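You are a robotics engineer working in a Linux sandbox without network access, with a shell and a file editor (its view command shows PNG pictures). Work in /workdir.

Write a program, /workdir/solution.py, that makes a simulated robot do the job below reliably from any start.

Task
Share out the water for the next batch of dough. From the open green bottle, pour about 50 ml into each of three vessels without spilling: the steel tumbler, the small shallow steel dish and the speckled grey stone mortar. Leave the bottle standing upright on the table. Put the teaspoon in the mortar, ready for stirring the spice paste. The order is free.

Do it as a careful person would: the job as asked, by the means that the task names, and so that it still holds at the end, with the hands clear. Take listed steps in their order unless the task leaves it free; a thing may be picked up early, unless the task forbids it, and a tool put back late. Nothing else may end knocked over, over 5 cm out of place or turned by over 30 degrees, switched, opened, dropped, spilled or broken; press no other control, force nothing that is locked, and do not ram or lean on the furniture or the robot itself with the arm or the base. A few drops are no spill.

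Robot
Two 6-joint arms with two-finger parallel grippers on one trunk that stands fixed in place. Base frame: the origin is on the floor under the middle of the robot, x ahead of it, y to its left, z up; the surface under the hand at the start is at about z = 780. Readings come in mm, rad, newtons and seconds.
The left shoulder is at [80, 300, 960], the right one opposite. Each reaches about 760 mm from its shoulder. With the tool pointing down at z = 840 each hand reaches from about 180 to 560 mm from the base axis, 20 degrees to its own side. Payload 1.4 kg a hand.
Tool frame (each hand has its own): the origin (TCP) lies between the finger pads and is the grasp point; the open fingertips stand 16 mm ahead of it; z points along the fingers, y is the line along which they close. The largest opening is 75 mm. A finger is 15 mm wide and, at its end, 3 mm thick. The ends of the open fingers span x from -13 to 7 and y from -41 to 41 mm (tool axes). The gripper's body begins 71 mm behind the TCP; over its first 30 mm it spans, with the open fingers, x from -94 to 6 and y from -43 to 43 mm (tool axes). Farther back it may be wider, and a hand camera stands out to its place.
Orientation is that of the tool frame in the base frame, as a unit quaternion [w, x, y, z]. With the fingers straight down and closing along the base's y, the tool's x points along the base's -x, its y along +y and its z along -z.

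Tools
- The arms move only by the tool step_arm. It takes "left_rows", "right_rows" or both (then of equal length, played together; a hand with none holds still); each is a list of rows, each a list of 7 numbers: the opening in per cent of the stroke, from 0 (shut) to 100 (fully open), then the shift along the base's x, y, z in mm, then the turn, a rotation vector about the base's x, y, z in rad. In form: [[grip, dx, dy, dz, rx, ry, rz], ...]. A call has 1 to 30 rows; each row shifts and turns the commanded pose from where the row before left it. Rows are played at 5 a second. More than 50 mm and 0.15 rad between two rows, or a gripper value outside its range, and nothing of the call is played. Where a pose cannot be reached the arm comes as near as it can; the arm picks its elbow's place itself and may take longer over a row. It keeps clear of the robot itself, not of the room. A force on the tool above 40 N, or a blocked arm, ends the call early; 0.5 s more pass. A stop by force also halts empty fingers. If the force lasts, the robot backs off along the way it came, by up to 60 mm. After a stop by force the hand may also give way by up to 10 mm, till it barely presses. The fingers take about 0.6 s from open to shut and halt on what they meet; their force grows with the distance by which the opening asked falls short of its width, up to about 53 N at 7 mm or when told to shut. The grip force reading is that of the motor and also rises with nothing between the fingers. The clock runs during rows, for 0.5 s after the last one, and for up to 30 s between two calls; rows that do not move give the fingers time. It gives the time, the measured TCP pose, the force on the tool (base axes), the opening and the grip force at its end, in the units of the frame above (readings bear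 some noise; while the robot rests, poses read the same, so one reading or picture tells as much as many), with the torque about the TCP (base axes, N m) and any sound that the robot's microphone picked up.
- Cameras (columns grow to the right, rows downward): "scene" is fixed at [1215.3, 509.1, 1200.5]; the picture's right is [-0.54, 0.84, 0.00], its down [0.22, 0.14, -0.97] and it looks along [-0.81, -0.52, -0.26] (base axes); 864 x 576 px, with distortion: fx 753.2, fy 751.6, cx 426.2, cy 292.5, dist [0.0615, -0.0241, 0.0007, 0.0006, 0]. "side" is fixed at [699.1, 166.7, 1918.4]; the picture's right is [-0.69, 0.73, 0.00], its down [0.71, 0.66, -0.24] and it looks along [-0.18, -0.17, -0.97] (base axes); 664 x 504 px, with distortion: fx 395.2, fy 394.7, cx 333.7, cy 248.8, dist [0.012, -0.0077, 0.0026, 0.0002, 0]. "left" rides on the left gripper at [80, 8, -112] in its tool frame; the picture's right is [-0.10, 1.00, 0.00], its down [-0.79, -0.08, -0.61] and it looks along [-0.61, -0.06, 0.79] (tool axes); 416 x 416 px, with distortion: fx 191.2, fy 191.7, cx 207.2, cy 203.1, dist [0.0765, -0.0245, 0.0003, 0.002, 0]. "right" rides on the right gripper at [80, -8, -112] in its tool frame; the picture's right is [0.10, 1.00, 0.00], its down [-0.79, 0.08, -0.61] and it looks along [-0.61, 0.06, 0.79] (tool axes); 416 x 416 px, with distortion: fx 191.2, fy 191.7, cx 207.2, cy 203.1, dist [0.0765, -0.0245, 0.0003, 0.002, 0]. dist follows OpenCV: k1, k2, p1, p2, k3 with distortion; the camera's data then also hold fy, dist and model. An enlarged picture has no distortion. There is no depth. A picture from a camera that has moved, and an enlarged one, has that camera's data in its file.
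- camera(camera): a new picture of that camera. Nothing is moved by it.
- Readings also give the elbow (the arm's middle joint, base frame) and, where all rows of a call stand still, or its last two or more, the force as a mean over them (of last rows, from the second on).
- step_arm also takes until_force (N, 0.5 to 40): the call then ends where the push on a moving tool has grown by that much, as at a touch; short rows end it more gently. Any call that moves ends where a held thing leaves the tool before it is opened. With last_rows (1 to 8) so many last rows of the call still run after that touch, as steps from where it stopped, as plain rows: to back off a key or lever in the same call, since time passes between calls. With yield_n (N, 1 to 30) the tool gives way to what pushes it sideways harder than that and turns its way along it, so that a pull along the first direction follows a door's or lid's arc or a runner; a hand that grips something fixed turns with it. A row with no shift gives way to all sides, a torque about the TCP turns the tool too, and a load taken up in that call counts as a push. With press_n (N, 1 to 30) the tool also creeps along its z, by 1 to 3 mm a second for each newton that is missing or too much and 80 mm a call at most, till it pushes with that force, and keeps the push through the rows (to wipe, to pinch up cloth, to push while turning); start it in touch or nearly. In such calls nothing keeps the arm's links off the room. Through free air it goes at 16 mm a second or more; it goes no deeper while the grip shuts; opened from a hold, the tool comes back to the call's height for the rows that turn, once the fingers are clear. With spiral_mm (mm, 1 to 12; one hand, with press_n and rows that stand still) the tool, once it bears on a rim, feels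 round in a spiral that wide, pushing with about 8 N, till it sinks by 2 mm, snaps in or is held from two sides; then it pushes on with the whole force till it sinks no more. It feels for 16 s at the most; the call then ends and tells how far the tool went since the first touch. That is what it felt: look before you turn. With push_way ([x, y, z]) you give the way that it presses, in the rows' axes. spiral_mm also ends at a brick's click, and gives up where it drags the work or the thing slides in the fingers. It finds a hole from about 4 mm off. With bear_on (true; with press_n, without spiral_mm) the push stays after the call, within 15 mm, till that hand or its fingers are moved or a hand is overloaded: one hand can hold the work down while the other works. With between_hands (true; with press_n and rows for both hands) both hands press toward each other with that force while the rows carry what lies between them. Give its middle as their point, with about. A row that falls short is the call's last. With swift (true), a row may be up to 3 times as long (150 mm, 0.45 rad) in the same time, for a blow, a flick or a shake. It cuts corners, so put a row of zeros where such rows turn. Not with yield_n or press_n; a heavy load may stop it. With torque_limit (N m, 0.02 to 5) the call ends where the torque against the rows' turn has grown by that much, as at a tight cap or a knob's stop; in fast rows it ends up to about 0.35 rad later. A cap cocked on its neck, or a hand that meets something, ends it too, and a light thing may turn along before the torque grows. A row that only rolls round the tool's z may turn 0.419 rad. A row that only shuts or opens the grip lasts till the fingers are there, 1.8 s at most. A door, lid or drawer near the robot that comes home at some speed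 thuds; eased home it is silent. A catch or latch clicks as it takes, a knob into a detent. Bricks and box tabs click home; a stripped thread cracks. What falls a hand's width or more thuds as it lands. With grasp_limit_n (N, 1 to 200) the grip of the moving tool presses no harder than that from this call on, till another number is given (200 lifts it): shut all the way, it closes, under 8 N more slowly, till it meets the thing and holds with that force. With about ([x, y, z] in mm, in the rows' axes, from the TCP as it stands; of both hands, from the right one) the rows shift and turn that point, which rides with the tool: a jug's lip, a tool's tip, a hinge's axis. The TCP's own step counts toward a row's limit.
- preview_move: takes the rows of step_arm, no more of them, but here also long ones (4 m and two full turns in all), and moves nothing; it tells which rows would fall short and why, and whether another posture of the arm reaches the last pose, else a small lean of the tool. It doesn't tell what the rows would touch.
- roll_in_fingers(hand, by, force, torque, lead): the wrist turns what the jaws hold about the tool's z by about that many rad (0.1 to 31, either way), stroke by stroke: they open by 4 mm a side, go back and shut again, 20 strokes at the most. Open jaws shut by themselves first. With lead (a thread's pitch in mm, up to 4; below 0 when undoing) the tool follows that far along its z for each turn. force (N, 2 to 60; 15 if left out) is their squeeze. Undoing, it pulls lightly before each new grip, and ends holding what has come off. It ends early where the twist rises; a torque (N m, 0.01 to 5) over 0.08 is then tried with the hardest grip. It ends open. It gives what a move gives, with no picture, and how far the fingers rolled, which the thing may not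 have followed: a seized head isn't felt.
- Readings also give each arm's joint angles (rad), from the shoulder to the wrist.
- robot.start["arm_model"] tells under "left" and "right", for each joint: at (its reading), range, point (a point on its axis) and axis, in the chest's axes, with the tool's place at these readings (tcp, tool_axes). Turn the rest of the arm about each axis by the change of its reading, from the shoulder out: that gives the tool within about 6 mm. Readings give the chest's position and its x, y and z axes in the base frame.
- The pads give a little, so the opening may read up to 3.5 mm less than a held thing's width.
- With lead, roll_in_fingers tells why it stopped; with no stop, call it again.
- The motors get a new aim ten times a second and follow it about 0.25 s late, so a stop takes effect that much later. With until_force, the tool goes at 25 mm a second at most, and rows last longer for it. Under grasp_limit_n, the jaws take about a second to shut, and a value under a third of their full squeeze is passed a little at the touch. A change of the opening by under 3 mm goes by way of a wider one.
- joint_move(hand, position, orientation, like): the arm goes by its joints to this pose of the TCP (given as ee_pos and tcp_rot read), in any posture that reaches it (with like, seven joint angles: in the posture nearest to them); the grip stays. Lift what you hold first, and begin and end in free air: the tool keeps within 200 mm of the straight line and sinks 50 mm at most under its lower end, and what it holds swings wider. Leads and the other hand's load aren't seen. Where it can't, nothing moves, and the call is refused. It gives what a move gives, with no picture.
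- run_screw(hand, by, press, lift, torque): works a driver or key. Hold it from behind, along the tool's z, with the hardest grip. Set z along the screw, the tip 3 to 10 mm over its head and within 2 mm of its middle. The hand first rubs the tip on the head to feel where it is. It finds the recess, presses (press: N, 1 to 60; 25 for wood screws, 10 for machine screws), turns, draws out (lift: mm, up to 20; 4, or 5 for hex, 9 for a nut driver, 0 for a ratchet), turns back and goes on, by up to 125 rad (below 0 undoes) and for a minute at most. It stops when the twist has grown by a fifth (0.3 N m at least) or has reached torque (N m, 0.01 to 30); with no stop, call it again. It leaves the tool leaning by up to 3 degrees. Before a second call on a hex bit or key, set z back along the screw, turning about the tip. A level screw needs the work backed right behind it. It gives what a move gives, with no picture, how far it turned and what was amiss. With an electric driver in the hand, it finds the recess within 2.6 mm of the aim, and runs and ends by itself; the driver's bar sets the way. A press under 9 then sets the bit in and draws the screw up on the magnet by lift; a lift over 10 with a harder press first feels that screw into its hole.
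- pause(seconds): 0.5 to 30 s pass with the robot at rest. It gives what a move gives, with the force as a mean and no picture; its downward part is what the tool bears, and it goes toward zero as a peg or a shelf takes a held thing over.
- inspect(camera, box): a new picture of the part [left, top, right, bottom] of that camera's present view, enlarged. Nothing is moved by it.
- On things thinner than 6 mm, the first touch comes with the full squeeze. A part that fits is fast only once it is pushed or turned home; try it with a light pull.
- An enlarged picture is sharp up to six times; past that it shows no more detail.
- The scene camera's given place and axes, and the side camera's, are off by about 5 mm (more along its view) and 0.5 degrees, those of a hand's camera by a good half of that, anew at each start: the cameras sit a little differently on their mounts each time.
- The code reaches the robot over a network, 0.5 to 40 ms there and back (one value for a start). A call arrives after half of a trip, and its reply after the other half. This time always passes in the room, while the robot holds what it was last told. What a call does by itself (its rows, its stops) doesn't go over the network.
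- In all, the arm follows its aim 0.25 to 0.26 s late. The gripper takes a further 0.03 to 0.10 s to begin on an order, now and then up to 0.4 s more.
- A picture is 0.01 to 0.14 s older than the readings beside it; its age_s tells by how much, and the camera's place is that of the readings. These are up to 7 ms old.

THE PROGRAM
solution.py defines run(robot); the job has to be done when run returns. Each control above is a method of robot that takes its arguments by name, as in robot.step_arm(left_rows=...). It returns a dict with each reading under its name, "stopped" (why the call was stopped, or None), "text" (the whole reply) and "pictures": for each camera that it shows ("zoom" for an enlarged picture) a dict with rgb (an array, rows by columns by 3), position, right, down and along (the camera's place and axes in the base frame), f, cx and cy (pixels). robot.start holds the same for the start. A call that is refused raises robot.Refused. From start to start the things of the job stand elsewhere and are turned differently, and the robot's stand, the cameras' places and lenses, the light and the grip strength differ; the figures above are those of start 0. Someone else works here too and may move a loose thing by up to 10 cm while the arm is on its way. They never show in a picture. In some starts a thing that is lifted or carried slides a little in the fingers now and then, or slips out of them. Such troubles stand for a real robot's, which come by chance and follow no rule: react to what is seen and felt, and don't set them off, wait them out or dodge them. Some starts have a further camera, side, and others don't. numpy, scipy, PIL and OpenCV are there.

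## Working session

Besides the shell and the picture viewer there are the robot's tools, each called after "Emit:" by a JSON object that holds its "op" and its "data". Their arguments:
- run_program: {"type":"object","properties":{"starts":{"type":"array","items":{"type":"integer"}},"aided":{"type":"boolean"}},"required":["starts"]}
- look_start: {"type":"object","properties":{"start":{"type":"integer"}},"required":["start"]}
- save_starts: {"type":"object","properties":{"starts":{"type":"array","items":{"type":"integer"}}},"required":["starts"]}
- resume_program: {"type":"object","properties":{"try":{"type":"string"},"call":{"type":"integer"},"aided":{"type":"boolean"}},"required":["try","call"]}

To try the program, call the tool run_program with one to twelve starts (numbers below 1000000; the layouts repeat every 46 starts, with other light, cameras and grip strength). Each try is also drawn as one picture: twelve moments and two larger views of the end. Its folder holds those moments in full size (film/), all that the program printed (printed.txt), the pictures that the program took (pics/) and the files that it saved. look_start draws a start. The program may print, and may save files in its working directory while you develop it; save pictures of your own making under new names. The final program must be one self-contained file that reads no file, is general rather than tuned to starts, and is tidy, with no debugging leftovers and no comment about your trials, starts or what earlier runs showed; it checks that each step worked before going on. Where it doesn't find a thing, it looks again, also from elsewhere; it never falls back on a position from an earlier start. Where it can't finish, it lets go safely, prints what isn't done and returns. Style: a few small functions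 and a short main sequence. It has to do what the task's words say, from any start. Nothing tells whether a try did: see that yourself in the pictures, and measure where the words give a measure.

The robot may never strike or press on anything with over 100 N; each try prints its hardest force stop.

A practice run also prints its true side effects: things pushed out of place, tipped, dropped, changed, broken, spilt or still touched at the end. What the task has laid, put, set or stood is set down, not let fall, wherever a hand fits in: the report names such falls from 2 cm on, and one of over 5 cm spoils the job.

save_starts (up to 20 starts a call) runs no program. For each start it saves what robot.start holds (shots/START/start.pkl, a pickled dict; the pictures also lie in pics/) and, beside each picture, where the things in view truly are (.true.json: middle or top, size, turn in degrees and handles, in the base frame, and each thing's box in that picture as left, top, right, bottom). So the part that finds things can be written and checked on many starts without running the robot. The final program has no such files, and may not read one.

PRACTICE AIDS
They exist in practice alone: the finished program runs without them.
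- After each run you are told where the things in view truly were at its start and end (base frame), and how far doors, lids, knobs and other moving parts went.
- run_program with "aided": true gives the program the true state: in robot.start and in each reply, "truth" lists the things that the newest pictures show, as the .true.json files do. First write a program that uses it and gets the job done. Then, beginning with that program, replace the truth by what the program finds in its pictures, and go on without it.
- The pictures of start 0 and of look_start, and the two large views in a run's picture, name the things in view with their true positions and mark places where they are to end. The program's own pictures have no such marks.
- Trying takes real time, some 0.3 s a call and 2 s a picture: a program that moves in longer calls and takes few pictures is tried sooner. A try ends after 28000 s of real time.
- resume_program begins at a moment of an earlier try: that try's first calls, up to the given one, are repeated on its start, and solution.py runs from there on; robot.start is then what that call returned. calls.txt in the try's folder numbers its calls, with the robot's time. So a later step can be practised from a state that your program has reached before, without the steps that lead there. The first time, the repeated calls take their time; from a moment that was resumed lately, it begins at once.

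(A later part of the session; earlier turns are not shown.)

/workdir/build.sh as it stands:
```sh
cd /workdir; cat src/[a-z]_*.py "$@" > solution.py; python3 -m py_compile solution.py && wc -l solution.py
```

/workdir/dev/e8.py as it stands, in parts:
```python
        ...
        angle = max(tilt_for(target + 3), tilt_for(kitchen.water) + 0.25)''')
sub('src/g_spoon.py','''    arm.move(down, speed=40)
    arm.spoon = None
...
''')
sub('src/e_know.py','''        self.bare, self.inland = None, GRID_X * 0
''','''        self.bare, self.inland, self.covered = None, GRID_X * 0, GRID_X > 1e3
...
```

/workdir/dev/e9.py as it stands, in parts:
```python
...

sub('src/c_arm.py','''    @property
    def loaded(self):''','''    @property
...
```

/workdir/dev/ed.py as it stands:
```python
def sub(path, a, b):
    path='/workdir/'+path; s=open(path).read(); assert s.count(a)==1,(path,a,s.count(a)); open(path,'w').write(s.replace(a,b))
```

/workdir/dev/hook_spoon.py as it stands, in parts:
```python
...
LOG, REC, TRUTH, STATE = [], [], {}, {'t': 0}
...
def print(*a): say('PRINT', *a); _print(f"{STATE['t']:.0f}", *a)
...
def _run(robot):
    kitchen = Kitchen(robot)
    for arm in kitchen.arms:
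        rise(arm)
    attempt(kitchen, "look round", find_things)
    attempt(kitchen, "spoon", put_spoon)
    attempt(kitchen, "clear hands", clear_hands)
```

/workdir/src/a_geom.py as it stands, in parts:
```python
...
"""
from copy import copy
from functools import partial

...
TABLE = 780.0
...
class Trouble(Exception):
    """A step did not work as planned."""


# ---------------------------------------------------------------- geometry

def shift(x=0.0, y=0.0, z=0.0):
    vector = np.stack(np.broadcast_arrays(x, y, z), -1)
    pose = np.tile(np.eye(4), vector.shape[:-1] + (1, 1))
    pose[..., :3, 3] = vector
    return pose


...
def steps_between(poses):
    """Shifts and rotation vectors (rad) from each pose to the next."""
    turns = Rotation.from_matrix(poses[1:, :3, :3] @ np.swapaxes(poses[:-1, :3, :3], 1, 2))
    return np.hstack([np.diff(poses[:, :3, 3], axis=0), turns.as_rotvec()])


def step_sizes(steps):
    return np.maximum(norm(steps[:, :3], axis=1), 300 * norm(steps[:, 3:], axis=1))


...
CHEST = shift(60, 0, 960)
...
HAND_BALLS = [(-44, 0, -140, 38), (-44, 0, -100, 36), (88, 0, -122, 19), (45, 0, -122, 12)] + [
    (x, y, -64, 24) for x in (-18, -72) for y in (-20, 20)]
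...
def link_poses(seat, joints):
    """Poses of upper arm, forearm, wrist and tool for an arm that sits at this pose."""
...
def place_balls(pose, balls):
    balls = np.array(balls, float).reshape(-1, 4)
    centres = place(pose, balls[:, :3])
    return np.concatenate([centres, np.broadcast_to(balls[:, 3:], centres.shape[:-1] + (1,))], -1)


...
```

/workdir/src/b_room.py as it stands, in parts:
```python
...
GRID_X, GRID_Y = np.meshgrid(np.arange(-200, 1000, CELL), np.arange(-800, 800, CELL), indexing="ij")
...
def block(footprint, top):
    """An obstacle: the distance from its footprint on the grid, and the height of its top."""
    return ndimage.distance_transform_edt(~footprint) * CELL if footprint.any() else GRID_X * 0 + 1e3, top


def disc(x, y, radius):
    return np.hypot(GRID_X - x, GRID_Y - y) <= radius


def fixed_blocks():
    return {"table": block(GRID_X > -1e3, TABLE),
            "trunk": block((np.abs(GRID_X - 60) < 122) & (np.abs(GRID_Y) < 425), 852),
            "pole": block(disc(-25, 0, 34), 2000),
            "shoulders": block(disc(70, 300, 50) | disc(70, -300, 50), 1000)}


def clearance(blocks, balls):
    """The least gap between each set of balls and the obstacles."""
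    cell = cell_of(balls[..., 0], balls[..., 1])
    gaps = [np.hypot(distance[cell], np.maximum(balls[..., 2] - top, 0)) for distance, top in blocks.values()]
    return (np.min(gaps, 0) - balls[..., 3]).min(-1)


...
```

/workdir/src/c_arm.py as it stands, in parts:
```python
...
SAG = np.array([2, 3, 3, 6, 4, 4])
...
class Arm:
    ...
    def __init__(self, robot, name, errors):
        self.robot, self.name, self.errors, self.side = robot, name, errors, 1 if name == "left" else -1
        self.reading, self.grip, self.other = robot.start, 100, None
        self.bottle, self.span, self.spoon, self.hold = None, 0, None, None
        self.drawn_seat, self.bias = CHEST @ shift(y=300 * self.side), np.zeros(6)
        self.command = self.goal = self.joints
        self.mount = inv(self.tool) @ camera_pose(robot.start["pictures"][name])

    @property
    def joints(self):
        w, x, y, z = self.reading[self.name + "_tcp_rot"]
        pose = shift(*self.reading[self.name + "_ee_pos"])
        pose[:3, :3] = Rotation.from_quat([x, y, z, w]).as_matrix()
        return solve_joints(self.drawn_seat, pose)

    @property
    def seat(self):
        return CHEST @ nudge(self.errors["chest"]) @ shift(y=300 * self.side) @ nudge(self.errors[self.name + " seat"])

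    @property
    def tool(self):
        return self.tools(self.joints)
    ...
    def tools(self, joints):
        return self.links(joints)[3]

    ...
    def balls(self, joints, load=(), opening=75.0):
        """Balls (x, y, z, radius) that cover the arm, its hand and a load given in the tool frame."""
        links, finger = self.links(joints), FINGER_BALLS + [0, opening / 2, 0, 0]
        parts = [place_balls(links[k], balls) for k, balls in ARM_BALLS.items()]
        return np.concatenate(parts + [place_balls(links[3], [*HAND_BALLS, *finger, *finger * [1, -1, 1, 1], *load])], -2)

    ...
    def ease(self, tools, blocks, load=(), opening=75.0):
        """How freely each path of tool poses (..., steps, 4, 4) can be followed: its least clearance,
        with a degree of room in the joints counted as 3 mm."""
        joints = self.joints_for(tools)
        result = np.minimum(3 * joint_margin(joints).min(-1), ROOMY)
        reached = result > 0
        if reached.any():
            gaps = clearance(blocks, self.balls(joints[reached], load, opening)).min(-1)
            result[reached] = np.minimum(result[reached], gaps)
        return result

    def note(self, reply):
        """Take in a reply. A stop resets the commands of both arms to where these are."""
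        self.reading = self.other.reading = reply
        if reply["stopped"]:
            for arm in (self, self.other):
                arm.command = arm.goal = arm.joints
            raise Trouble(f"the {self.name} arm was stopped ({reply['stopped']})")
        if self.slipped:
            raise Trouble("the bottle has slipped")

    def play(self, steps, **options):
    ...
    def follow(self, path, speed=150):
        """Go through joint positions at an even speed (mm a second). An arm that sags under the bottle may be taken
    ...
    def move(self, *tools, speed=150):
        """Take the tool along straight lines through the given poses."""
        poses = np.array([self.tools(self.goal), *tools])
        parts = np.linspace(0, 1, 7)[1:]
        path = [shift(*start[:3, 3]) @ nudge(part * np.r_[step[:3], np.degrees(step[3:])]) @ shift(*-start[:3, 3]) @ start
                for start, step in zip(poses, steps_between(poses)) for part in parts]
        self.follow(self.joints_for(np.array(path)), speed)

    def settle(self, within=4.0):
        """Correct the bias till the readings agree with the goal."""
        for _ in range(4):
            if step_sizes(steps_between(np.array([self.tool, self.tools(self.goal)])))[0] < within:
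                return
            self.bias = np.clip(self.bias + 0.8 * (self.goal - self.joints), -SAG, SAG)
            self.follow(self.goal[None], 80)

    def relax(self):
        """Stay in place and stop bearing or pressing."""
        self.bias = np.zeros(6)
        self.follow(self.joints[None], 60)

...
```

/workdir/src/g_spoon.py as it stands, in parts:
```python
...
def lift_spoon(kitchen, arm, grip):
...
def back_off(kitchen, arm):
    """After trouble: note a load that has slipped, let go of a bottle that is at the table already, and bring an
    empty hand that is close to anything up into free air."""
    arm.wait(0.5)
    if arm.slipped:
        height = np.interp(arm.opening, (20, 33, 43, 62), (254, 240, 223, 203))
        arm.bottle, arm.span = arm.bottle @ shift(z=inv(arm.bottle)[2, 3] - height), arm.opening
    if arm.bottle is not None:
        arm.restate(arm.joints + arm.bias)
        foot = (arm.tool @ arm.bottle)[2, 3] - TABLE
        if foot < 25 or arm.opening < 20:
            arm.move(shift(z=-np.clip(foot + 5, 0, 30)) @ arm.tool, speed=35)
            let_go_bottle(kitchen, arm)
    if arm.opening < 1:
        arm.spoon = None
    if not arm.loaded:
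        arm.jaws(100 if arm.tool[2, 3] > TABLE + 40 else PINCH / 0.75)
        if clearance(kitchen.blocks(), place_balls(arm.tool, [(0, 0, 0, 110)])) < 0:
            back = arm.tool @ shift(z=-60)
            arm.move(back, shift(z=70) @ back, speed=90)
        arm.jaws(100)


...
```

```bash
cd /workdir; python3 - <<'EOF'
import sys; sys.path.insert(0,'dev')
from ed import sub
sub('src/b_room.py','''def fixed_blocks():
    return {"table": block(GRID_X > -1e3, TABLE),
            "trunk": block((np.abs(GRID_X - 60) < 122) & (np.abs(GRID_Y) < 425), 852),
            "pole": block(disc(-25, 0, 34), 2000),
            "shoulders": block(disc(70, 300, 50) | disc(70, -300, 50), 1000)}
''','''TORSO = {"trunk": block((np.abs(GRID_X - 60) < 122) & (np.abs(GRID_Y) < 425), 852),
         "pole": block(disc(-25, 0, 34), 2000),
         "shoulders": block(disc(70, 300, 50) | disc(70, -300, 50), 1000)}
FIXED = {**TORSO, "table": block(GRID_X > -1e3, TABLE)}
''')
s=open('src/e_know.py').read(); print(s.count('fixed_blocks()')); open('src/e_know.py','w').write(s.replace('fixed_blocks()','FIXED'))
f='src/c_arm.py'
sub(f,"self.drawn_seat, self.bias = CHEST @ shift(y=300 * self.side), np.zeros(6)","self.drawn_seat, self.bias, self.berth = CHEST @ shift(y=300 * self.side), np.zeros(6), 2")
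sub(f,'''        """How freely each path of tool poses (..., steps, 4, 4) can be followed: its least clearance,
        with a degree of room in the joints counted as 3 mm."""''','''        """How freely each path of tool poses (..., steps, 4, 4) can be followed: its least clearance, with a degree
        of room in the joints counted as 3 mm. The robot wants a berth round its body, and goes by the readings for that."""''')
sub(f,'''            gaps = clearance(blocks, self.balls(joints[reached], load, opening)).min(-1)
            result[reached] = np.minimum(result[reached], gaps)
''','''            hand_as_read = place_balls(link_poses(self.drawn_seat, joints[reached])[3], HAND_BALLS)
            gaps = np.minimum(clearance(blocks, self.balls(joints[reached], load, opening)), clearance(TORSO, hand_as_read) - self.berth)
            result[reached] = np.minimum(result[reached], gaps.min(-1))
''')
sub(f,'''        """Take in a reply. A stop resets the commands of both arms to where these are."""''','''        """Take in a reply. A stop resets the commands of both arms to where these are; a row that falls short
        leaves this arm's command where it has got to."""''')
sub(f,'''        if self.slipped:
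            raise Trouble("the bottle has slipped")
''','''        if "out of reach" in reply["text"]:
            self.command, self.goal, self.berth = self.joints + self.bias, self.joints, self.berth + 6
            raise Trouble(f"the {self.name} arm fell short of its aim")
        if self.slipped:
            raise Trouble("the bottle has slipped")
''')
sub(f,'''        for _ in range(4):
            if step_sizes(steps_between(np.array([self.tool, self.tools(self.goal)])))[0] < within:
                return
            self.bias = np.clip(self.bias + 0.8 * (self.goal - self.joints), -SAG, SAG)
            self.follow(self.goal[None], 80)
''','''        for _ in range(4):
            if self.miss < within:
                return
            self.bias = np.clip(self.bias + 0.8 * (self.goal - self.joints), -SAG, SAG)
            self.follow(self.goal[None], 80)
        if self.miss > 20:
            self.relax()
            raise Trouble(f"the {self.name} arm does not get to its aim")
''')
sub(f,'''    @property
    def opening(self):''','''    @property
    def miss(self):
        return step_sizes(steps_between(np.array([self.tool, self.tools(self.goal)])))[0]

    @property
    def opening(self):''')
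EOF
sed -i 's/fixed_blocks()/dict(FIXED)/' dev/t_plan.py; grep -l fixed_blocks dev/*.py src/*; cd dev; python3 t_skew.py | cut -c1-170; cd ..; grep "TIP\|GAUGE\|level" runs/036_start3/log.txt | tail -16 | cut -c1-260;  grep "TIP\|GAUGE\|level" runs/036_start12/log.txt | head -16 | cut -c1-260
```

```text
2
dev/e6.py
dev/e8.py
dev/e9.py
dev/hook_probe.py
dev/opt_survey.py
dev/t_body.py
dev/t_shift.py
1 [ 299. -289.] yaw -145 | r a-55 f180 l-13 s0 pick 14 rest 0 | LAY [ 416. -352.] yaw 120 inland 148 | r a-90 f180 l14 s0 pick 20 rest 18 2s
2 [ 677. -366.] yaw -135 | r a-55 f180 l-46 s-30 pick 16 rest -2 | LAY [308.  80.] yaw -80 inland 105 | r a-90 f180 l-7 s0 pick 22 rest 15 1s
3 [ 317. -316.] yaw 148 | r a-55 f180 l-18 s0 pick 16 rest -0 | LAY [ 416. -280.] yaw -180 inland 148 | r a-90 f180 l0 s0 pick 22 rest 21 1s
5 [ 309. -146.] yaw 14 | r a-90 f0 l-18 s0 pick 12 rest 13 1s
7 [ 247. -353.] yaw -82 | r a-55 f0 l14 s0 pick 9 rest -3 | LAY [ 344. -388.] yaw -60 inland 124 | r a-90 f180 l26 s0 pick 19 rest 23 1s
9 [ 390. -304.] yaw 124 | r a-55 f0 l14 s0 pick 18 rest -2 | LAY [ 416. -280.] yaw -20 inland 148 | r a-90 f0 l-23 s0 pick 22 rest 18 1s
12 [ 272. -314.] yaw 46 | r a-90 f0 l-18 s0 pick 12 rest 13 1s
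13 [ 308. -258.] yaw 33 | r a-90 f0 l-18 s0 pick 12 rest 13 1s
18 [ 283. -236.] yaw -2 | r a-90 f0 l-18 s0 pick 11 rest 13 2s
19 [ 272. -109.] yaw -87 | r a-90 f180 l0 s0 pick 18 rest 21 1s
24 [ 318. -372.] yaw 46 | r a-90 f180 l14 s0 pick 15 rest 22 1s
25 [ 288. -156.] yaw -117 | r a-90 f180 l0 s0 pick 18 rest 22 1s
28 [ 311. -330.] yaw -15 | r a-90 f0 l-18 s0 pick 12 rest 13 1s
33 [ 337. -265.] yaw 1 | r a-90 f0 l-18 s0 pick 12 rest 13 1s
['r a-90 f0 l-18 s0 pick 12 rest 13']
277 TIP tumbler right goal 84.5 lead 0.80 spin -90 head 100 h 65 from 91.0 model 86.0 course [0.0, 0.9] [94.31, 95.74] call 227
283   level None 24.0
283   level left 23.25
283 GAUGE 86.0 eq tilt 95.36 call 235
319 TIP dish right goal 50.0 lead 1.10 spin 60 head -50 h 48 from 86.0 model 50.5 course [0.0, 1.0, 1.9, 2.7, 3.4, 4.1, 4.9, 5.6, 6.4] [93.88, 94.93, 95.8, 96.45, 96.45, 96.97, 96.97, 97.92, 97.92] call 262
328   level None 18.75
328   level left 17.5
328 GAUGE 63.0 eq tilt 96.60 call 270
400 TIP dish right goal 42.0 lead 0.14 spin 60 head -50 h 65 from 63.0 model 42.9 course [0.0, 1.0, 1.9, 2.7, 3.4, 4.2, 4.9, 5.6] [95.48, 96.65, 97.95, 98.32, 98.97, 99.45, 99.89, 99.89] call 334
408   level None 13.25
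408   level left 12.0
408 GAUGE 42.5 eq tilt 99.17 call 342
437 TIP dish right goal 36.0 lead 0.16 spin 60 head -50 h 48 from 42.5 model 28.8 course [0.0, 1.0, 1.9, 2.9] [100.13, 100.86, 102.0, 102.85] call 363
446   level None 8.5
446   level left 9.25
446 GAUGE 28.5 eq tilt 101.52 call 371
98   level None 48.25
98   level right 49.75
98 GAUGE 187.0 eq tilt 91.58 call 64
128 TIP mortar left goal 151.0 lead 1.10 spin 90 head -130 h 65 from 187.0 model 149.6 course [0.0, 0.9, 1.9, 2.6, 3.3, 4.0, 4.8] [90.18, 91.31, 92.16, 92.68, 92.73, 93.09, 93.09] call 92
138   level None 42.75
138   level right 40.75
138 GAUGE 158.0 eq tilt 92.69 call 100
168 TIP mortar left goal 140.8 lead 0.80 spin 90 head -130 h 65 from 158.0 model 142.2 course [0.0, 1.1, 2.1, 2.8, 3.5] [90.29, 92.12, 93.28, 93.54, 93.54] call 124
178   level None 39.0
178   level right 37.75
178 GAUGE 144.5 eq tilt 93.19 call 131
210 TIP mortar left goal 137.0 lead 0.75 spin 90 head -130 h 65 from 144.5 model 132.0 course [0.0, 0.9, 1.8, 2.6] [91.68, 92.89, 93.49, 94.4] call 158
220   level None 35.5
220   level right 33.75
220 GAUGE 130.0 eq tilt 93.70 call 166
253 TIP tumbler left goal 94.0 lead 1.10 spin -90 head 60 h 48 from 130.0 model 95.8 course [0.0, 0.9, 1.9, 2.6, 3.3, 4.1] [92.43, 93.46, 94.17, 94.58, 95.23, 95.23] call 189
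```

```bash
cd /workdir; sh build.sh dev/hook_spoon.py
```

```text
1659 solution.py
```

Emit:
{"op": "run_program", "data": {"starts": [28,33,5,13,2,7,74], "aided": true}}

```text
start 28: the program ran to its end; ended at 113 s after 73 calls; force stops 0; side effects: none; picture: runs/040_start28/film.png
truly, at the start (base frame, mm): green water bottle middle [279.0, -174.0, 907.0], turned 11.0 degrees; steel tumbler middle [507.0, -128.0, 828.0], turned 85.0 degrees; small steel dish middle [396.0, 82.0, 795.0], turned 162.0 degrees; mortar middle [397.0, -471.0, 825.0], turned 155.0 degrees; teaspoon middle [311.0, -330.0, 787.0], turned -15.0 degrees; bottle cap middle [330.0, -40.0, 789.0], turned -90.0 degrees; striped board middle [672.0, 359.0, 788.0], turned -73.0 degrees; kitchen scale tare button middle [654.0, -455.0, 799.0], slid to -0.0 (shut 0.0, open 2.0); hanging ring middle [622.0, 513.0, 785.0], turned to -0.4 degrees (shut -1.0, open 100.0); dough strand middle [710.0, 355.0, 798.0]; kitchen scale middle [740.0, -400.0, 789.0], turned -90.0 degrees; dough scrap middle [726.0, 84.0, 794.0]; dough lump middle [780.0, 138.0, 812.0]; steel mixing bowl middle [785.0, 98.0, 821.0], turned -90.0 degrees
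truly, at the end (base frame, mm): green water bottle middle [279.0, -174.0, 907.0], turned 11.0 degrees; steel tumbler middle [507.0, -128.0, 828.0], turned 85.0 degrees; small steel dish middle [396.0, 82.0, 795.0], turned 162.0 degrees; mortar middle [397.0, -471.0, 825.0], turned 155.0 degrees; teaspoon middle [419.0, -438.0, 858.0], turned -119.0 degrees
truly, parts that move: kitchen scale tare button slides from 0 (shut) to 2 (open) mm: -0 at the start, -0 to -0 on the way, -0 at the end; hanging ring turns from -1 (shut) to 100 (open) degrees: -0.4 at the start, -0.4 to -0.4 on the way, -0.4 at the end
113 real 204 p c p c Sr c in=True

start 33: the program ran to its end; ended at 116 s after 76 calls; force stops 0; side effects: none; picture: runs/040_start33/film.png
truly, at the start (base frame, mm): green water bottle middle [401.0, -175.0, 907.0], turned -84.0 degrees; steel tumbler middle [529.0, -125.0, 828.0], turned 103.0 degrees; small steel dish middle [515.0, 106.0, 795.0], turned -83.0 degrees; mortar middle [415.0, -445.0, 825.0], turned 148.0 degrees; work table top [805.0, 350.0, 780.0], turned -90.0 degrees; teaspoon middle [337.0, -265.0, 787.0], turned 1.0 degrees; bottle cap middle [330.0, -40.0, 789.0], turned -90.0 degrees; striped board middle [672.0, 359.0, 788.0], turned -73.0 degrees; kitchen scale tare button middle [654.0, -455.0, 799.0], slid to -0.0 (shut 0.0, open 2.0); dough strand middle [710.0, 355.0, 798.0]; kitchen scale middle [740.0, -400.0, 789.0], turned -90.0 degrees; dough scrap middle [726.0, 84.0, 794.0]; dough lump middle [780.0, 138.0, 812.0]; steel mixing bowl middle [785.0, 98.0, 821.0], turned -90.0 degrees
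truly, at the end (base frame, mm): green water bottle middle [401.0, -175.0, 907.0], turned -84.0 degrees; steel tumbler middle [529.0, -125.0, 828.0], turned 103.0 degrees; small steel dish middle [515.0, 106.0, 795.0], turned -83.0 degrees; mortar middle [415.0, -445.0, 825.0], turned 148.0 degrees; work table top [805.0, 350.0, 780.0], turned -90.0 degrees; teaspoon middle [441.0, -415.0, 858.0], turned -119.0 degrees
truly, parts that move: kitchen scale tare button slides from 0 (shut) to 2 (open) mm: -0 at the start, -0 to -0 on the way, -0 at the end
116 real 215 p c p c Sr in=True

start 5: the program ran to its end; ended at 113 s after 78 calls; force stops 0; side effects: none; picture: runs/040_start5/film.png
truly, at the start (base frame, mm): green water bottle middle [488.0, -239.0, 907.0], turned 89.0 degrees; steel tumbler middle [558.0, -115.0, 828.0], turned -93.0 degrees; small steel dish middle [399.0, 124.0, 795.0], turned -54.0 degrees; mortar middle [410.0, -483.0, 825.0], turned 60.0 degrees; work table top [805.0, 350.0, 780.0], turned -90.0 degrees; teaspoon middle [309.0, -146.0, 787.0], turned 14.0 degrees; bottle cap middle [330.0, -40.0, 789.0], turned -90.0 degrees; striped board middle [672.0, 359.0, 788.0], turned -73.0 degrees; dough strand middle [710.0, 355.0, 798.0]; kitchen scale tare button middle [654.0, -455.0, 799.0], slid to -0.0 (shut 0.0, open 2.0); dough scrap middle [726.0, 84.0, 794.0]; dough lump middle [780.0, 138.0, 812.0]; steel mixing bowl middle [785.0, 98.0, 821.0], turned -90.0 degrees
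truly, at the end (base frame, mm): green water bottle middle [488.0, -239.0, 907.0], turned 89.0 degrees; steel tumbler middle [558.0, -115.0, 828.0], turned -93.0 degrees; small steel dish middle [399.0, 124.0, 795.0], turned -54.0 degrees; mortar middle [410.0, -483.0, 825.0], turned 60.0 degrees; work table top [805.0, 350.0, 780.0], turned -90.0 degrees; teaspoon middle [431.0, -450.0, 858.0], turned -120.0 degrees
truly, parts that move: kitchen scale tare button slides from 0 (shut) to 2 (open) mm: -0 at the start, -0 to -0 on the way, -0 at the end
113 real 199 p c p c p c Sr in=True

start 13: the program ran to its end; ended at 112 s after 72 calls; force stops 0; side effects: none; picture: runs/040_start13/film.png
truly, at the start (base frame, mm): green water bottle middle [331.0, -145.0, 907.0], turned -158.0 degrees; steel tumbler middle [502.0, -56.0, 828.0], turned 142.0 degrees; small steel dish middle [514.0, 67.0, 795.0], turned 79.0 degrees; mortar middle [530.0, -442.0, 825.0], turned -27.0 degrees; work table top [805.0, 350.0, 780.0], turned -90.0 degrees; teaspoon middle [308.0, -258.0, 787.0], turned 33.0 degrees; bottle cap middle [330.0, -40.0, 789.0], turned -90.0 degrees; striped board middle [672.0, 359.0, 788.0], turned -73.0 degrees; kitchen scale tare button middle [654.0, -455.0, 799.0], slid to -0.0 (shut 0.0, open 2.0); hanging ring middle [622.0, 513.0, 785.0], turned to -0.4 degrees (shut -1.0, open 100.0); dough strand middle [710.0, 355.0, 798.0]; kitchen scale middle [740.0, -400.0, 789.0], turned -90.0 degrees; dough scrap middle [726.0, 84.0, 794.0]; dough lump middle [780.0, 138.0, 812.0]; steel mixing bowl middle [785.0, 98.0, 821.0], turned -90.0 degrees
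truly, at the end (base frame, mm): green water bottle middle [331.0, -145.0, 907.0], turned -158.0 degrees; steel tumbler middle [502.0, -56.0, 828.0], turned 142.0 degrees; small steel dish middle [514.0, 67.0, 795.0], turned 79.0 degrees; mortar middle [530.0, -442.0, 825.0], turned -27.0 degrees; work table top [805.0, 350.0, 780.0], turned -90.0 degrees; teaspoon middle [554.0, -417.0, 856.0], turned -135.0 degrees
truly, parts that move: kitchen scale tare button slides from 0 (shut) to 2 (open) mm: -0 at the start, -0 to -0 on the way, -0 at the end; hanging ring turns from -1 (shut) to 100 (open) degrees: -0.4 at the start, -0.4 to -0.4 on the way, -0.4 at the end
112 real 195 p c p c Sr in=True

start 2: the program ran to its end; ended at 213 s after 146 calls; force stops 0; side effects: none; picture: runs/040_start2/film.png
truly, at the start (base frame, mm): green water bottle middle [711.0, -112.0, 907.0], turned 123.0 degrees; steel tumbler middle [636.0, -33.0, 828.0], turned 24.0 degrees; small steel dish middle [414.0, -37.0, 795.0], turned -69.0 degrees; mortar middle [788.0, -402.0, 825.0], turned 144.0 degrees; work table top [534.0, 463.0, 780.0], turned -45.0 degrees; teaspoon middle [677.0, -366.0, 787.0], turned -135.0 degrees; striped board middle [433.0, 376.0, 788.0], turned -28.0 degrees; dough strand middle [463.0, 400.0, 798.0]; bottle cap middle [474.0, -148.0, 789.0], turned -45.0 degrees; dough ring middle [519.0, 510.0, 786.0]; dough ring middle [540.0, 499.0, 786.0]; dough ring middle [499.0, 525.0, 786.0]; dough ring middle [563.0, 490.0, 786.0]; dough ring middle [481.0, 541.0, 786.0]; dough lump middle [666.0, 296.0, 812.0]; dough ring middle [588.0, 487.0, 786.0]
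truly, at the end (base frame, mm): green water bottle middle [711.0, -112.0, 907.0], turned 123.0 degrees; steel tumbler middle [636.0, -33.0, 828.0], turned 24.0 degrees; small steel dish middle [414.0, -37.0, 795.0], turned -69.0 degrees; mortar middle [788.0, -402.0, 825.0], turned 144.0 degrees; work table top [534.0, 463.0, 780.0], turned -45.0 degrees; teaspoon middle [785.0, -362.0, 861.0], turned -96.0 degrees; pail lid middle [93.0, 615.0, 1048.0], turned -45.0 degrees; white pail middle [93.0, 615.0, 916.0], turned -45.0 degrees; small steel tin lid middle [296.0, 656.0, 846.0], turned -45.0 degrees; pail handle middle [-12.0, 628.0, 982.0], turned to -0.0 degrees (shut 0.0, open 200.0); small steel tin middle [296.0, 656.0, 815.0], turned -45.0 degrees; dough strand middle [463.0, 400.0, 798.0]; striped board middle [433.0, 376.0, 788.0], turned -28.0 degrees
truly, parts that move: pail handle turns from 0 (shut) to 200 (open) degrees: -0 at the start, -0 to -0 on the way, -0 at the end; hanging ring turns from -1 (shut) to 100 (open) degrees: -0.4 at the start, -0.4 to -0.4 on the way, -0.4 at the end; kitchen scale tare button slides from 0 (shut) to 2 (open) mm: -0 at the start, -0 to -0 on the way, -0 at the end
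128 spoon: the spoon has been moved
214 real 349 p c p c p p c p c p c Sr laid p c Sr c in=True

start 7: the program ran to its end; ended at 114 s after 71 calls; force stops 0; side effects: none; picture: runs/040_start7/film.png
truly, at the start (base frame, mm): green water bottle middle [275.0, -125.0, 907.0], turned -16.0 degrees; steel tumbler middle [625.0, -171.0, 828.0], turned 151.0 degrees; small steel dish middle [431.0, -16.0, 795.0], turned -161.0 degrees; mortar middle [452.0, -289.0, 825.0], turned -145.0 degrees; work table top [755.0, 350.0, 780.0], turned -90.0 degrees; teaspoon middle [247.0, -353.0, 787.0], turned -82.0 degrees; striped board middle [622.0, 359.0, 788.0], turned -73.0 degrees; bottle cap middle [280.0, -40.0, 789.0], turned -90.0 degrees; dough strand middle [660.0, 355.0, 798.0]; hanging ring middle [572.0, 513.0, 785.0], turned to -0.4 degrees (shut -1.0, open 100.0); kitchen scale tare button middle [604.0, -455.0, 799.0], slid to -0.0 (shut 0.0, open 2.0); dough scrap middle [676.0, 84.0, 794.0]; dough lump middle [730.0, 138.0, 812.0]; steel mixing bowl middle [735.0, 98.0, 821.0], turned -90.0 degrees; dough ring middle [778.0, 394.0, 786.0]; dough ring middle [785.0, 371.0, 786.0]
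truly, at the end (base frame, mm): green water bottle middle [275.0, -125.0, 907.0], turned -16.0 degrees; steel tumbler middle [625.0, -171.0, 828.0], turned 151.0 degrees; small steel dish middle [431.0, -16.0, 795.0], turned -161.0 degrees; mortar middle [452.0, -289.0, 825.0], turned -145.0 degrees; work table top [755.0, 350.0, 780.0], turned -90.0 degrees; teaspoon middle [461.0, -324.0, 857.0], turned 106.0 degrees; pail lid middle [550.0, 770.0, 1048.0], turned -90.0 degrees
truly, parts that move: hanging ring turns from -1 (shut) to 100 (open) degrees: -0.4 at the start, -0.4 to -0.4 on the way, -0.4 at the end; kitchen scale tare button slides from 0 (shut) to 2 (open) mm: -0 at the start, -0 to -0 on the way, -0 at the end
114 real 203 p c p c Sr in=True

start 74: the program ran to its end; ended at 142 s after 102 calls; force stops 0; side effects: none; picture: runs/040_start74/film.png
truly, at the start (base frame, mm): green water bottle middle [279.0, -174.0, 907.0], turned 11.0 degrees; steel tumbler middle [507.0, -128.0, 828.0], turned 85.0 degrees; small steel dish middle [396.0, 82.0, 795.0], turned 162.0 degrees; mortar middle [397.0, -471.0, 825.0], turned 155.0 degrees; work table top [805.0, 350.0, 780.0], turned -90.0 degrees; teaspoon middle [311.0, -330.0, 787.0], turned -15.0 degrees; bottle cap middle [330.0, -40.0, 789.0], turned -90.0 degrees; striped board middle [672.0, 359.0, 788.0], turned -73.0 degrees; kitchen scale tare button middle [654.0, -455.0, 799.0], slid to -0.0 (shut 0.0, open 2.0); dough strand middle [710.0, 355.0, 798.0]; kitchen scale middle [740.0, -400.0, 789.0], turned -90.0 degrees; dough scrap middle [726.0, 84.0, 794.0]; dough lump middle [780.0, 138.0, 812.0]; steel mixing bowl middle [785.0, 98.0, 821.0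], turned -90.0 degrees
truly, at the end (base frame, mm): green water bottle middle [279.0, -174.0, 907.0], turned 11.0 degrees; steel tumbler middle [507.0, -128.0, 828.0], turned 85.0 degrees; small steel dish middle [396.0, 82.0, 795.0], turned 162.0 degrees; mortar middle [397.0, -471.0, 825.0], turned 155.0 degrees; work table top [805.0, 350.0, 780.0], turned -90.0 degrees; teaspoon middle [420.0, -439.0, 858.0], turned -114.0 degrees
truly, parts that move: kitchen scale tare button slides from 0 (shut) to 2 (open) mm: -0 at the start, -0 to -0 on the way, -0 at the end
142 real 259 p c p c Sr laid Sr in=True
```

```bash
cd /workdir; python3 - <<'EOF'
import glob,re
for f in sorted(glob.glob('runs/036*/log.txt')+glob.glob('runs/040*/log.txt')):
    L=open(f).read().split('\n'); o=[]
    for i,l in enumerate(L):
        if re.search(r'jaws [lr] 0 ',l):
            m=re.search(r' z ([\d.]+) lag (-?[\d.]+) push (-?[\d.]+)',L[i-1])
            if m: o.append(f"{float(m[3]):.0f}N>{l.split()[4]}")
    print(f[5:-8].replace('_start',':'),*o,end=' | ')
EOF
echo; grep -h -A2 "laid$" runs/040_start2/log.txt runs/036_start1/log.txt runs/036_start9/log.txt runs/040_start74/log.txt | grep examine | cut -c1-150
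cp dev/hook_spoon.py dev/hook_short.py; sed -i 's/^        rise(arm)$/        rise(arm); arm.berth = -22/' dev/hook_short.py; tail -8 dev/hook_short.py; sh build.sh dev/hook_short.py
```

```text
036:1 3N>5.8 6N>7.1 | 036:12 8N>7.5 7N>7.9 | 036:18 4N>7.5 7N>7.2 | 036:28 3N>5.9 0N>0.3 6N>6.8 8N>8.3 | 036:3 7N>5.7 8N>6.0 | 036:37 6N>7.1 | 036:40 5N>7.6 | 036:41 3N>7.5 | 036:7 5N>7.5 | 036:9 7N>5.3 9N>7.4 | 040:13 7N>7.6 | 040:2 3N>2.1 1N>7.9 | 040:28 6N>7.4 | 040:33 8N>7.1 | 040:5 4N>7.4 | 040:7 9N>7.7 | 040:74 7N>7.3 6N>7.3 | 
128 examine 26.5 spoon [320.2  41.  787. ] tilt 0.0 yaw -61 votes 0.86 true [331.0, 45.0, 787.0] yaw -61.0 tilt 18 z [776.0, 799.0] off [-0.   0.1  0.
528 examine 3.0 spoon [ 381.1 -390.3  787. ] tilt 0.0 yaw -179 votes 0.89 true [381.0, -391.0, 787.0] yaw -180.0 tilt 0 z [780.0, 794.0] off [ 0.2  0.
394 examine 2.4 spoon [ 382.4 -280.2  787. ] tilt 0.0 yaw -20 votes 1.03 true [382.0, -279.0, 787.0] yaw -21.0 tilt 0 z [780.0, 794.0] off [-0.1  0.2 
97 examine 3.5 spoon [ 383.4 -314.3  787. ] tilt 0.0 yaw -80 votes 1.60 true [397.0, -313.0, 787.0] yaw -79.0 tilt 0 z [780.0, 794.0] off [ 0.   0.3  

def _run(robot):
    kitchen = Kitchen(robot)
    for arm in kitchen.arms:
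        rise(arm); arm.berth = -22
    attempt(kitchen, "look round", find_things)
    attempt(kitchen, "spoon", put_spoon)
    attempt(kitchen, "clear hands", clear_hands)
1659 solution.py
```

Emit:
{"op": "run_program", "data": {"starts": [28,74], "aided": true}}

```text
start 28: the program ran to its end; ended at 116 s after 77 calls; force stops 0; side effects: none; picture: runs/041_start28/film.png
truly, at the start (base frame, mm): green water bottle middle [279.0, -174.0, 907.0], turned 11.0 degrees; steel tumbler middle [507.0, -128.0, 828.0], turned 85.0 degrees; small steel dish middle [396.0, 82.0, 795.0], turned 162.0 degrees; mortar middle [397.0, -471.0, 825.0], turned 155.0 degrees; teaspoon middle [311.0, -330.0, 787.0], turned -15.0 degrees; bottle cap middle [330.0, -40.0, 789.0], turned -90.0 degrees; striped board middle [672.0, 359.0, 788.0], turned -73.0 degrees; kitchen scale tare button middle [654.0, -455.0, 799.0], slid to -0.0 (shut 0.0, open 2.0); hanging ring middle [622.0, 513.0, 785.0], turned to -0.4 degrees (shut -1.0, open 100.0); dough strand middle [710.0, 355.0, 798.0]; kitchen scale middle [740.0, -400.0, 789.0], turned -90.0 degrees; dough scrap middle [726.0, 84.0, 794.0]; dough lump middle [780.0, 138.0, 812.0]; steel mixing bowl middle [785.0, 98.0, 821.0], turned -90.0 degrees
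truly, at the end (base frame, mm): green water bottle middle [279.0, -174.0, 907.0], turned 11.0 degrees; steel tumbler middle [507.0, -128.0, 828.0], turned 85.0 degrees; small steel dish middle [396.0, 82.0, 795.0], turned 162.0 degrees; mortar middle [397.0, -471.0, 825.0], turned 155.0 degrees; teaspoon middle [423.0, -440.0, 858.0], turned -119.0 degrees
truly, parts that move: kitchen scale tare button slides from 0 (shut) to 2 (open) mm: -0 at the start, -0 to -0 on the way, -0 at the end; hanging ring turns from -1 (shut) to 100 (open) degrees: -0.4 at the start, -0.4 to -0.4 on the way, -0.4 at the end
116 real 192 p c p c Sr c in=True

start 74: the program ran to its end; ended at 199 s after 153 calls; force stops 0; side effects: none; picture: runs/041_start74/film.png
truly, at the start (base frame, mm): green water bottle middle [279.0, -174.0, 907.0], turned 11.0 degrees; steel tumbler middle [507.0, -128.0, 828.0], turned 85.0 degrees; small steel dish middle [396.0, 82.0, 795.0], turned 162.0 degrees; mortar middle [397.0, -471.0, 825.0], turned 155.0 degrees; work table top [805.0, 350.0, 780.0], turned -90.0 degrees; teaspoon middle [311.0, -330.0, 787.0], turned -15.0 degrees; bottle cap middle [330.0, -40.0, 789.0], turned -90.0 degrees; striped board middle [672.0, 359.0, 788.0], turned -73.0 degrees; kitchen scale tare button middle [654.0, -455.0, 799.0], slid to -0.0 (shut 0.0, open 2.0); dough strand middle [710.0, 355.0, 798.0]; kitchen scale middle [740.0, -400.0, 789.0], turned -90.0 degrees; dough scrap middle [726.0, 84.0, 794.0]; dough lump middle [780.0, 138.0, 812.0]; steel mixing bowl middle [785.0, 98.0, 821.0], turned -90.0 degrees
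truly, at the end (base frame, mm): green water bottle middle [279.0, -174.0, 907.0], turned 11.0 degrees; steel tumbler middle [507.0, -128.0, 828.0], turned 85.0 degrees; small steel dish middle [396.0, 82.0, 795.0], turned 162.0 degrees; mortar middle [397.0, -471.0, 825.0], turned 155.0 degrees; work table top [805.0, 350.0, 780.0], turned -90.0 degrees; teaspoon middle [422.0, -439.0, 859.0], turned -117.0 degrees
truly, parts that move: kitchen scale tare button slides from 0 (shut) to 2 (open) mm: -0 at the start, -0 to -0 on the way, -0 at the end
96 spoon: the spoon has been moved
137 spoon: the right arm was stopped (stopped in row 7 (right hand): the held thing left the tool; the commanded pose is now the measured one)
199 real 312 p c p c Sr laid p c p c Sr in=True
```

```bash
cd /workdir; cp dev/hook_spoon.py dev/hook_short.py; cat >> dev/hook_short.py <<'EOF'
_take = take_spoon
def take_spoon(kitchen):
    if not STATE.get('forced'):
        STATE['forced'] = True
        lift_spoon(kitchen, kitchen.arms[0], 12)
        return kitchen.arms[0]
    return _take(kitchen)
EOF
sh build.sh dev/hook_short.py
```

```text
1666 solution.py
```

Emit:
{"op": "run_program", "data": {"starts": [28], "aided": true}}

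```text
start 28: the program ran to its end; ended at 114 s after 74 calls; force stops 0; side effects: none; picture: runs/042_start28/film.png
truly, at the start (base frame, mm): green water bottle middle [279.0, -174.0, 907.0], turned 11.0 degrees; steel tumbler middle [507.0, -128.0, 828.0], turned 85.0 degrees; small steel dish middle [396.0, 82.0, 795.0], turned 162.0 degrees; mortar middle [397.0, -471.0, 825.0], turned 155.0 degrees; teaspoon middle [311.0, -330.0, 787.0], turned -15.0 degrees; bottle cap middle [330.0, -40.0, 789.0], turned -90.0 degrees; striped board middle [672.0, 359.0, 788.0], turned -73.0 degrees; kitchen scale tare button middle [654.0, -455.0, 799.0], slid to -0.0 (shut 0.0, open 2.0); hanging ring middle [622.0, 513.0, 785.0], turned to -0.4 degrees (shut -1.0, open 100.0); dough strand middle [710.0, 355.0, 798.0]; kitchen scale middle [740.0, -400.0, 789.0], turned -90.0 degrees; dough scrap middle [726.0, 84.0, 794.0]; dough lump middle [780.0, 138.0, 812.0]; steel mixing bowl middle [785.0, 98.0, 821.0], turned -90.0 degrees
truly, at the end (base frame, mm): green water bottle middle [279.0, -174.0, 907.0], turned 11.0 degrees; steel tumbler middle [507.0, -128.0, 828.0], turned 85.0 degrees; small steel dish middle [396.0, 82.0, 795.0], turned 162.0 degrees; mortar middle [397.0, -471.0, 825.0], turned 155.0 degrees; teaspoon middle [419.0, -439.0, 858.0], turned -121.0 degrees
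truly, parts that move: kitchen scale tare button slides from 0 (shut) to 2 (open) mm: -0 at the start, -0 to -0 on the way, -0 at the end; hanging ring turns from -1 (shut) to 100 (open) degrees: -0.4 at the start, -0.4 to -0.4 on the way, -0.4 at the end
114 real 194 p c p c Sr c in=True
```

```bash
cd /workdir; grep "settle\|PRINT\|lift_spoon" runs/042_start28/log.txt | sed 's/  */ /g' | cut -c1-150
```

```text
64 settle r [ 259.5 -315.3 875.8] err(tool) [ 0.5 0.1 -0.3] [-0.1 0.3 -0.3] bias [ 0.1 -0.1 0.2 0.1 -0.3 -0.5]
66 settle r [ 260.4 -316.3 853.8] err(tool) [-1.4 1.1 -2.9] [-0. -0.1 -0.4] bias [ 0.1 -0.1 0.2 0.1 -0.3 -0.5]
70 settle r [ 258.4 -316.8 810.1] err(tool) [ 0.9 0.4 -0.8] [-0.1 0.1 -0.3] bias [-0.2 0.3 0.3 -0.1 -0.3 -0.4]
78 lift_spoon right 12
89 settle r [ 414.8 -422.4 994.8] err(tool) [-0.4 -1.9 0.8] [0.3 0.2 0.2] bias [-0.3 0.5 -0.2 0.2 -0.9 0.1]
92 settle r [ 416.3 -424.8 930.1] err(tool) [ 1. -0. -2.7] [0. 0.2 0.4] bias [-0.3 0.5 -0.2 0.2 -0.9 0.1]
114 PRINT real 194 p c p c Sr c in=True
```

```bash
cd /workdir; sed -i 's/kitchen.arms\[0\], 12)/kitchen.arms[0], 9)/' dev/hook_short.py; sh build.sh dev/hook_short.py
```

```text
1666 solution.py
```

Emit:
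{"op": "run_program", "data": {"starts": [28], "aided": true}}

```text
start 28: the program ran to its end; ended at 93 s after 63 calls; force stops 0; side effects: none; picture: runs/043_start28/film.png
truly, at the start (base frame, mm): green water bottle middle [279.0, -174.0, 907.0], turned 11.0 degrees; steel tumbler middle [507.0, -128.0, 828.0], turned 85.0 degrees; small steel dish middle [396.0, 82.0, 795.0], turned 162.0 degrees; mortar middle [397.0, -471.0, 825.0], turned 155.0 degrees; teaspoon middle [311.0, -330.0, 787.0], turned -15.0 degrees; bottle cap middle [330.0, -40.0, 789.0], turned -90.0 degrees; striped board middle [672.0, 359.0, 788.0], turned -73.0 degrees; kitchen scale tare button middle [654.0, -455.0, 799.0], slid to -0.0 (shut 0.0, open 2.0); hanging ring middle [622.0, 513.0, 785.0], turned to -0.4 degrees (shut -1.0, open 100.0); dough strand middle [710.0, 355.0, 798.0]; kitchen scale middle [740.0, -400.0, 789.0], turned -90.0 degrees; dough scrap middle [726.0, 84.0, 794.0]; dough lump middle [780.0, 138.0, 812.0]; steel mixing bowl middle [785.0, 98.0, 821.0], turned -90.0 degrees
truly, at the end (base frame, mm): green water bottle middle [279.0, -174.0, 907.0], turned 11.0 degrees; steel tumbler middle [507.0, -128.0, 828.0], turned 85.0 degrees; small steel dish middle [396.0, 82.0, 795.0], turned 162.0 degrees; mortar middle [397.0, -471.0, 825.0], turned 155.0 degrees; teaspoon middle [311.0, -330.0, 787.0], turned -15.0 degrees
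truly, parts that move: kitchen scale tare button slides from 0 (shut) to 2 (open) mm: -0 at the start, -0 to -0 on the way, -0 at the end; hanging ring turns from -1 (shut) to 100 (open) degrees: -0.4 at the start, -0.4 to -0.4 on the way, -0.4 at the end
63 spoon: the right arm fell short of its aim
66 spoon: the right arm fell short of its aim
69 spoon: the right arm fell short of its aim
72 spoon: the right arm fell short of its aim
75 spoon: the right arm fell short of its aim
78 spoon: the right arm fell short of its aim
81 spoon: the right arm fell short of its aim
84 spoon: the right arm fell short of its aim
87 spoon: the right arm fell short of its aim
90 spoon: the right arm fell short of its aim
90 Not done: spoon
94 real 142 p c p c
```

```bash
cd /workdir; grep "settle\|PRINT\|lift_spoon" runs/043_start28/log.txt | sed 's/  */ /g' | cut -c1-150
```

```text
63 PRINT spoon: the right arm fell short of its aim
66 PRINT spoon: the right arm fell short of its aim
69 PRINT spoon: the right arm fell short of its aim
72 PRINT spoon: the right arm fell short of its aim
75 PRINT spoon: the right arm fell short of its aim
78 PRINT spoon: the right arm fell short of its aim
81 PRINT spoon: the right arm fell short of its aim
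84 PRINT spoon: the right arm fell short of its aim
87 PRINT spoon: the right arm fell short of its aim
90 PRINT spoon: the right arm fell short of its aim
90 PRINT Not done: spoon
94 PRINT real 142 p c p c
```

```bash
cd /workdir; python3 - <<'EOF'
import sys; sys.path.insert(0,'dev')
from ed import sub
sub('src/a_geom.py','from copy import copy\n','from contextlib import suppress\nfrom copy import copy\n')
sub('src/a_geom.py','''    """A step did not work as planned."""
''','''    """A step did not work as planned."""


class FellShort(Trouble):
    """The robot would not go all the way."""
''')
sub('src/c_arm.py','raise Trouble(f"the {self.name} arm fell short of its aim")','raise FellShort(f"the {self.name} arm fell short of its aim")')
sub('src/g_spoon.py','''            back = arm.tool @ shift(z=-60)
            arm.move(back, shift(z=70) @ back, speed=90)
''','''            ways = shift(z=np.array([0, 70])) @ arm.tool @ shift(z=np.array([[-60], [-30], [0]]))
            with suppress(FellShort):
                arm.move(*ways[np.minimum(arm.ease(ways, TORSO), 0).argmax()], speed=90)
''')
EOF
sh build.sh dev/hook_short.py
```

```text
1672 solution.py
```

Emit:
{"op": "run_program", "data": {"starts": [28,74], "aided": true}}

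```text
start 28: the program ran to its end; ended at 163 s after 112 calls; force stops 0; side effects: none; picture: runs/044_start28/film.png
truly, at the start (base frame, mm): green water bottle middle [279.0, -174.0, 907.0], turned 11.0 degrees; steel tumbler middle [507.0, -128.0, 828.0], turned 85.0 degrees; small steel dish middle [396.0, 82.0, 795.0], turned 162.0 degrees; mortar middle [397.0, -471.0, 825.0], turned 155.0 degrees; teaspoon middle [311.0, -330.0, 787.0], turned -15.0 degrees; bottle cap middle [330.0, -40.0, 789.0], turned -90.0 degrees; striped board middle [672.0, 359.0, 788.0], turned -73.0 degrees; kitchen scale tare button middle [654.0, -455.0, 799.0], slid to -0.0 (shut 0.0, open 2.0); hanging ring middle [622.0, 513.0, 785.0], turned to -0.4 degrees (shut -1.0, open 100.0); dough strand middle [710.0, 355.0, 798.0]; kitchen scale middle [740.0, -400.0, 789.0], turned -90.0 degrees; dough scrap middle [726.0, 84.0, 794.0]; dough lump middle [780.0, 138.0, 812.0]; steel mixing bowl middle [785.0, 98.0, 821.0], turned -90.0 degrees
truly, at the end (base frame, mm): green water bottle middle [279.0, -174.0, 907.0], turned 11.0 degrees; steel tumbler middle [507.0, -128.0, 828.0], turned 85.0 degrees; small steel dish middle [396.0, 82.0, 795.0], turned 162.0 degrees; mortar middle [397.0, -471.0, 825.0], turned 155.0 degrees; teaspoon middle [416.0, -440.0, 857.0], turned -116.0 degrees
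truly, parts that move: kitchen scale tare button slides from 0 (shut) to 2 (open) mm: -0 at the start, -0 to -0 on the way, -0 at the end; hanging ring turns from -1 (shut) to 100 (open) degrees: -0.4 at the start, -0.4 to -0.4 on the way, -0.4 at the end
63 spoon: the right arm fell short of its aim
163 real 245 p c p c p c Sr laid Sr c in=True

start 74: the program ran to its end; ended at 152 s after 114 calls; force stops 0; side effects: none; picture: runs/044_start74/film.png
truly, at the start (base frame, mm): green water bottle middle [279.0, -174.0, 907.0], turned 11.0 degrees; steel tumbler middle [507.0, -128.0, 828.0], turned 85.0 degrees; small steel dish middle [396.0, 82.0, 795.0], turned 162.0 degrees; mortar middle [397.0, -471.0, 825.0], turned 155.0 degrees; work table top [805.0, 350.0, 780.0], turned -90.0 degrees; teaspoon middle [311.0, -330.0, 787.0], turned -15.0 degrees; bottle cap middle [330.0, -40.0, 789.0], turned -90.0 degrees; striped board middle [672.0, 359.0, 788.0], turned -73.0 degrees; kitchen scale tare button middle [654.0, -455.0, 799.0], slid to -0.0 (shut 0.0, open 2.0); dough strand middle [710.0, 355.0, 798.0]; kitchen scale middle [740.0, -400.0, 789.0], turned -90.0 degrees; dough scrap middle [726.0, 84.0, 794.0]; dough lump middle [780.0, 138.0, 812.0]; steel mixing bowl middle [785.0, 98.0, 821.0], turned -90.0 degrees
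truly, at the end (base frame, mm): green water bottle middle [279.0, -174.0, 907.0], turned 11.0 degrees; steel tumbler middle [507.0, -128.0, 828.0], turned 85.0 degrees; small steel dish middle [396.0, 82.0, 795.0], turned 162.0 degrees; mortar middle [397.0, -471.0, 825.0], turned 155.0 degrees; work table top [805.0, 350.0, 780.0], turned -90.0 degrees; teaspoon middle [418.0, -435.0, 860.0], turned -120.0 degrees
truly, parts that move: kitchen scale tare button slides from 0 (shut) to 2 (open) mm: -0 at the start, -0 to -0 on the way, -0 at the end
56 spoon: no free way for the right arm
152 real 237 p c p c p c Sr laid Sr in=True
```

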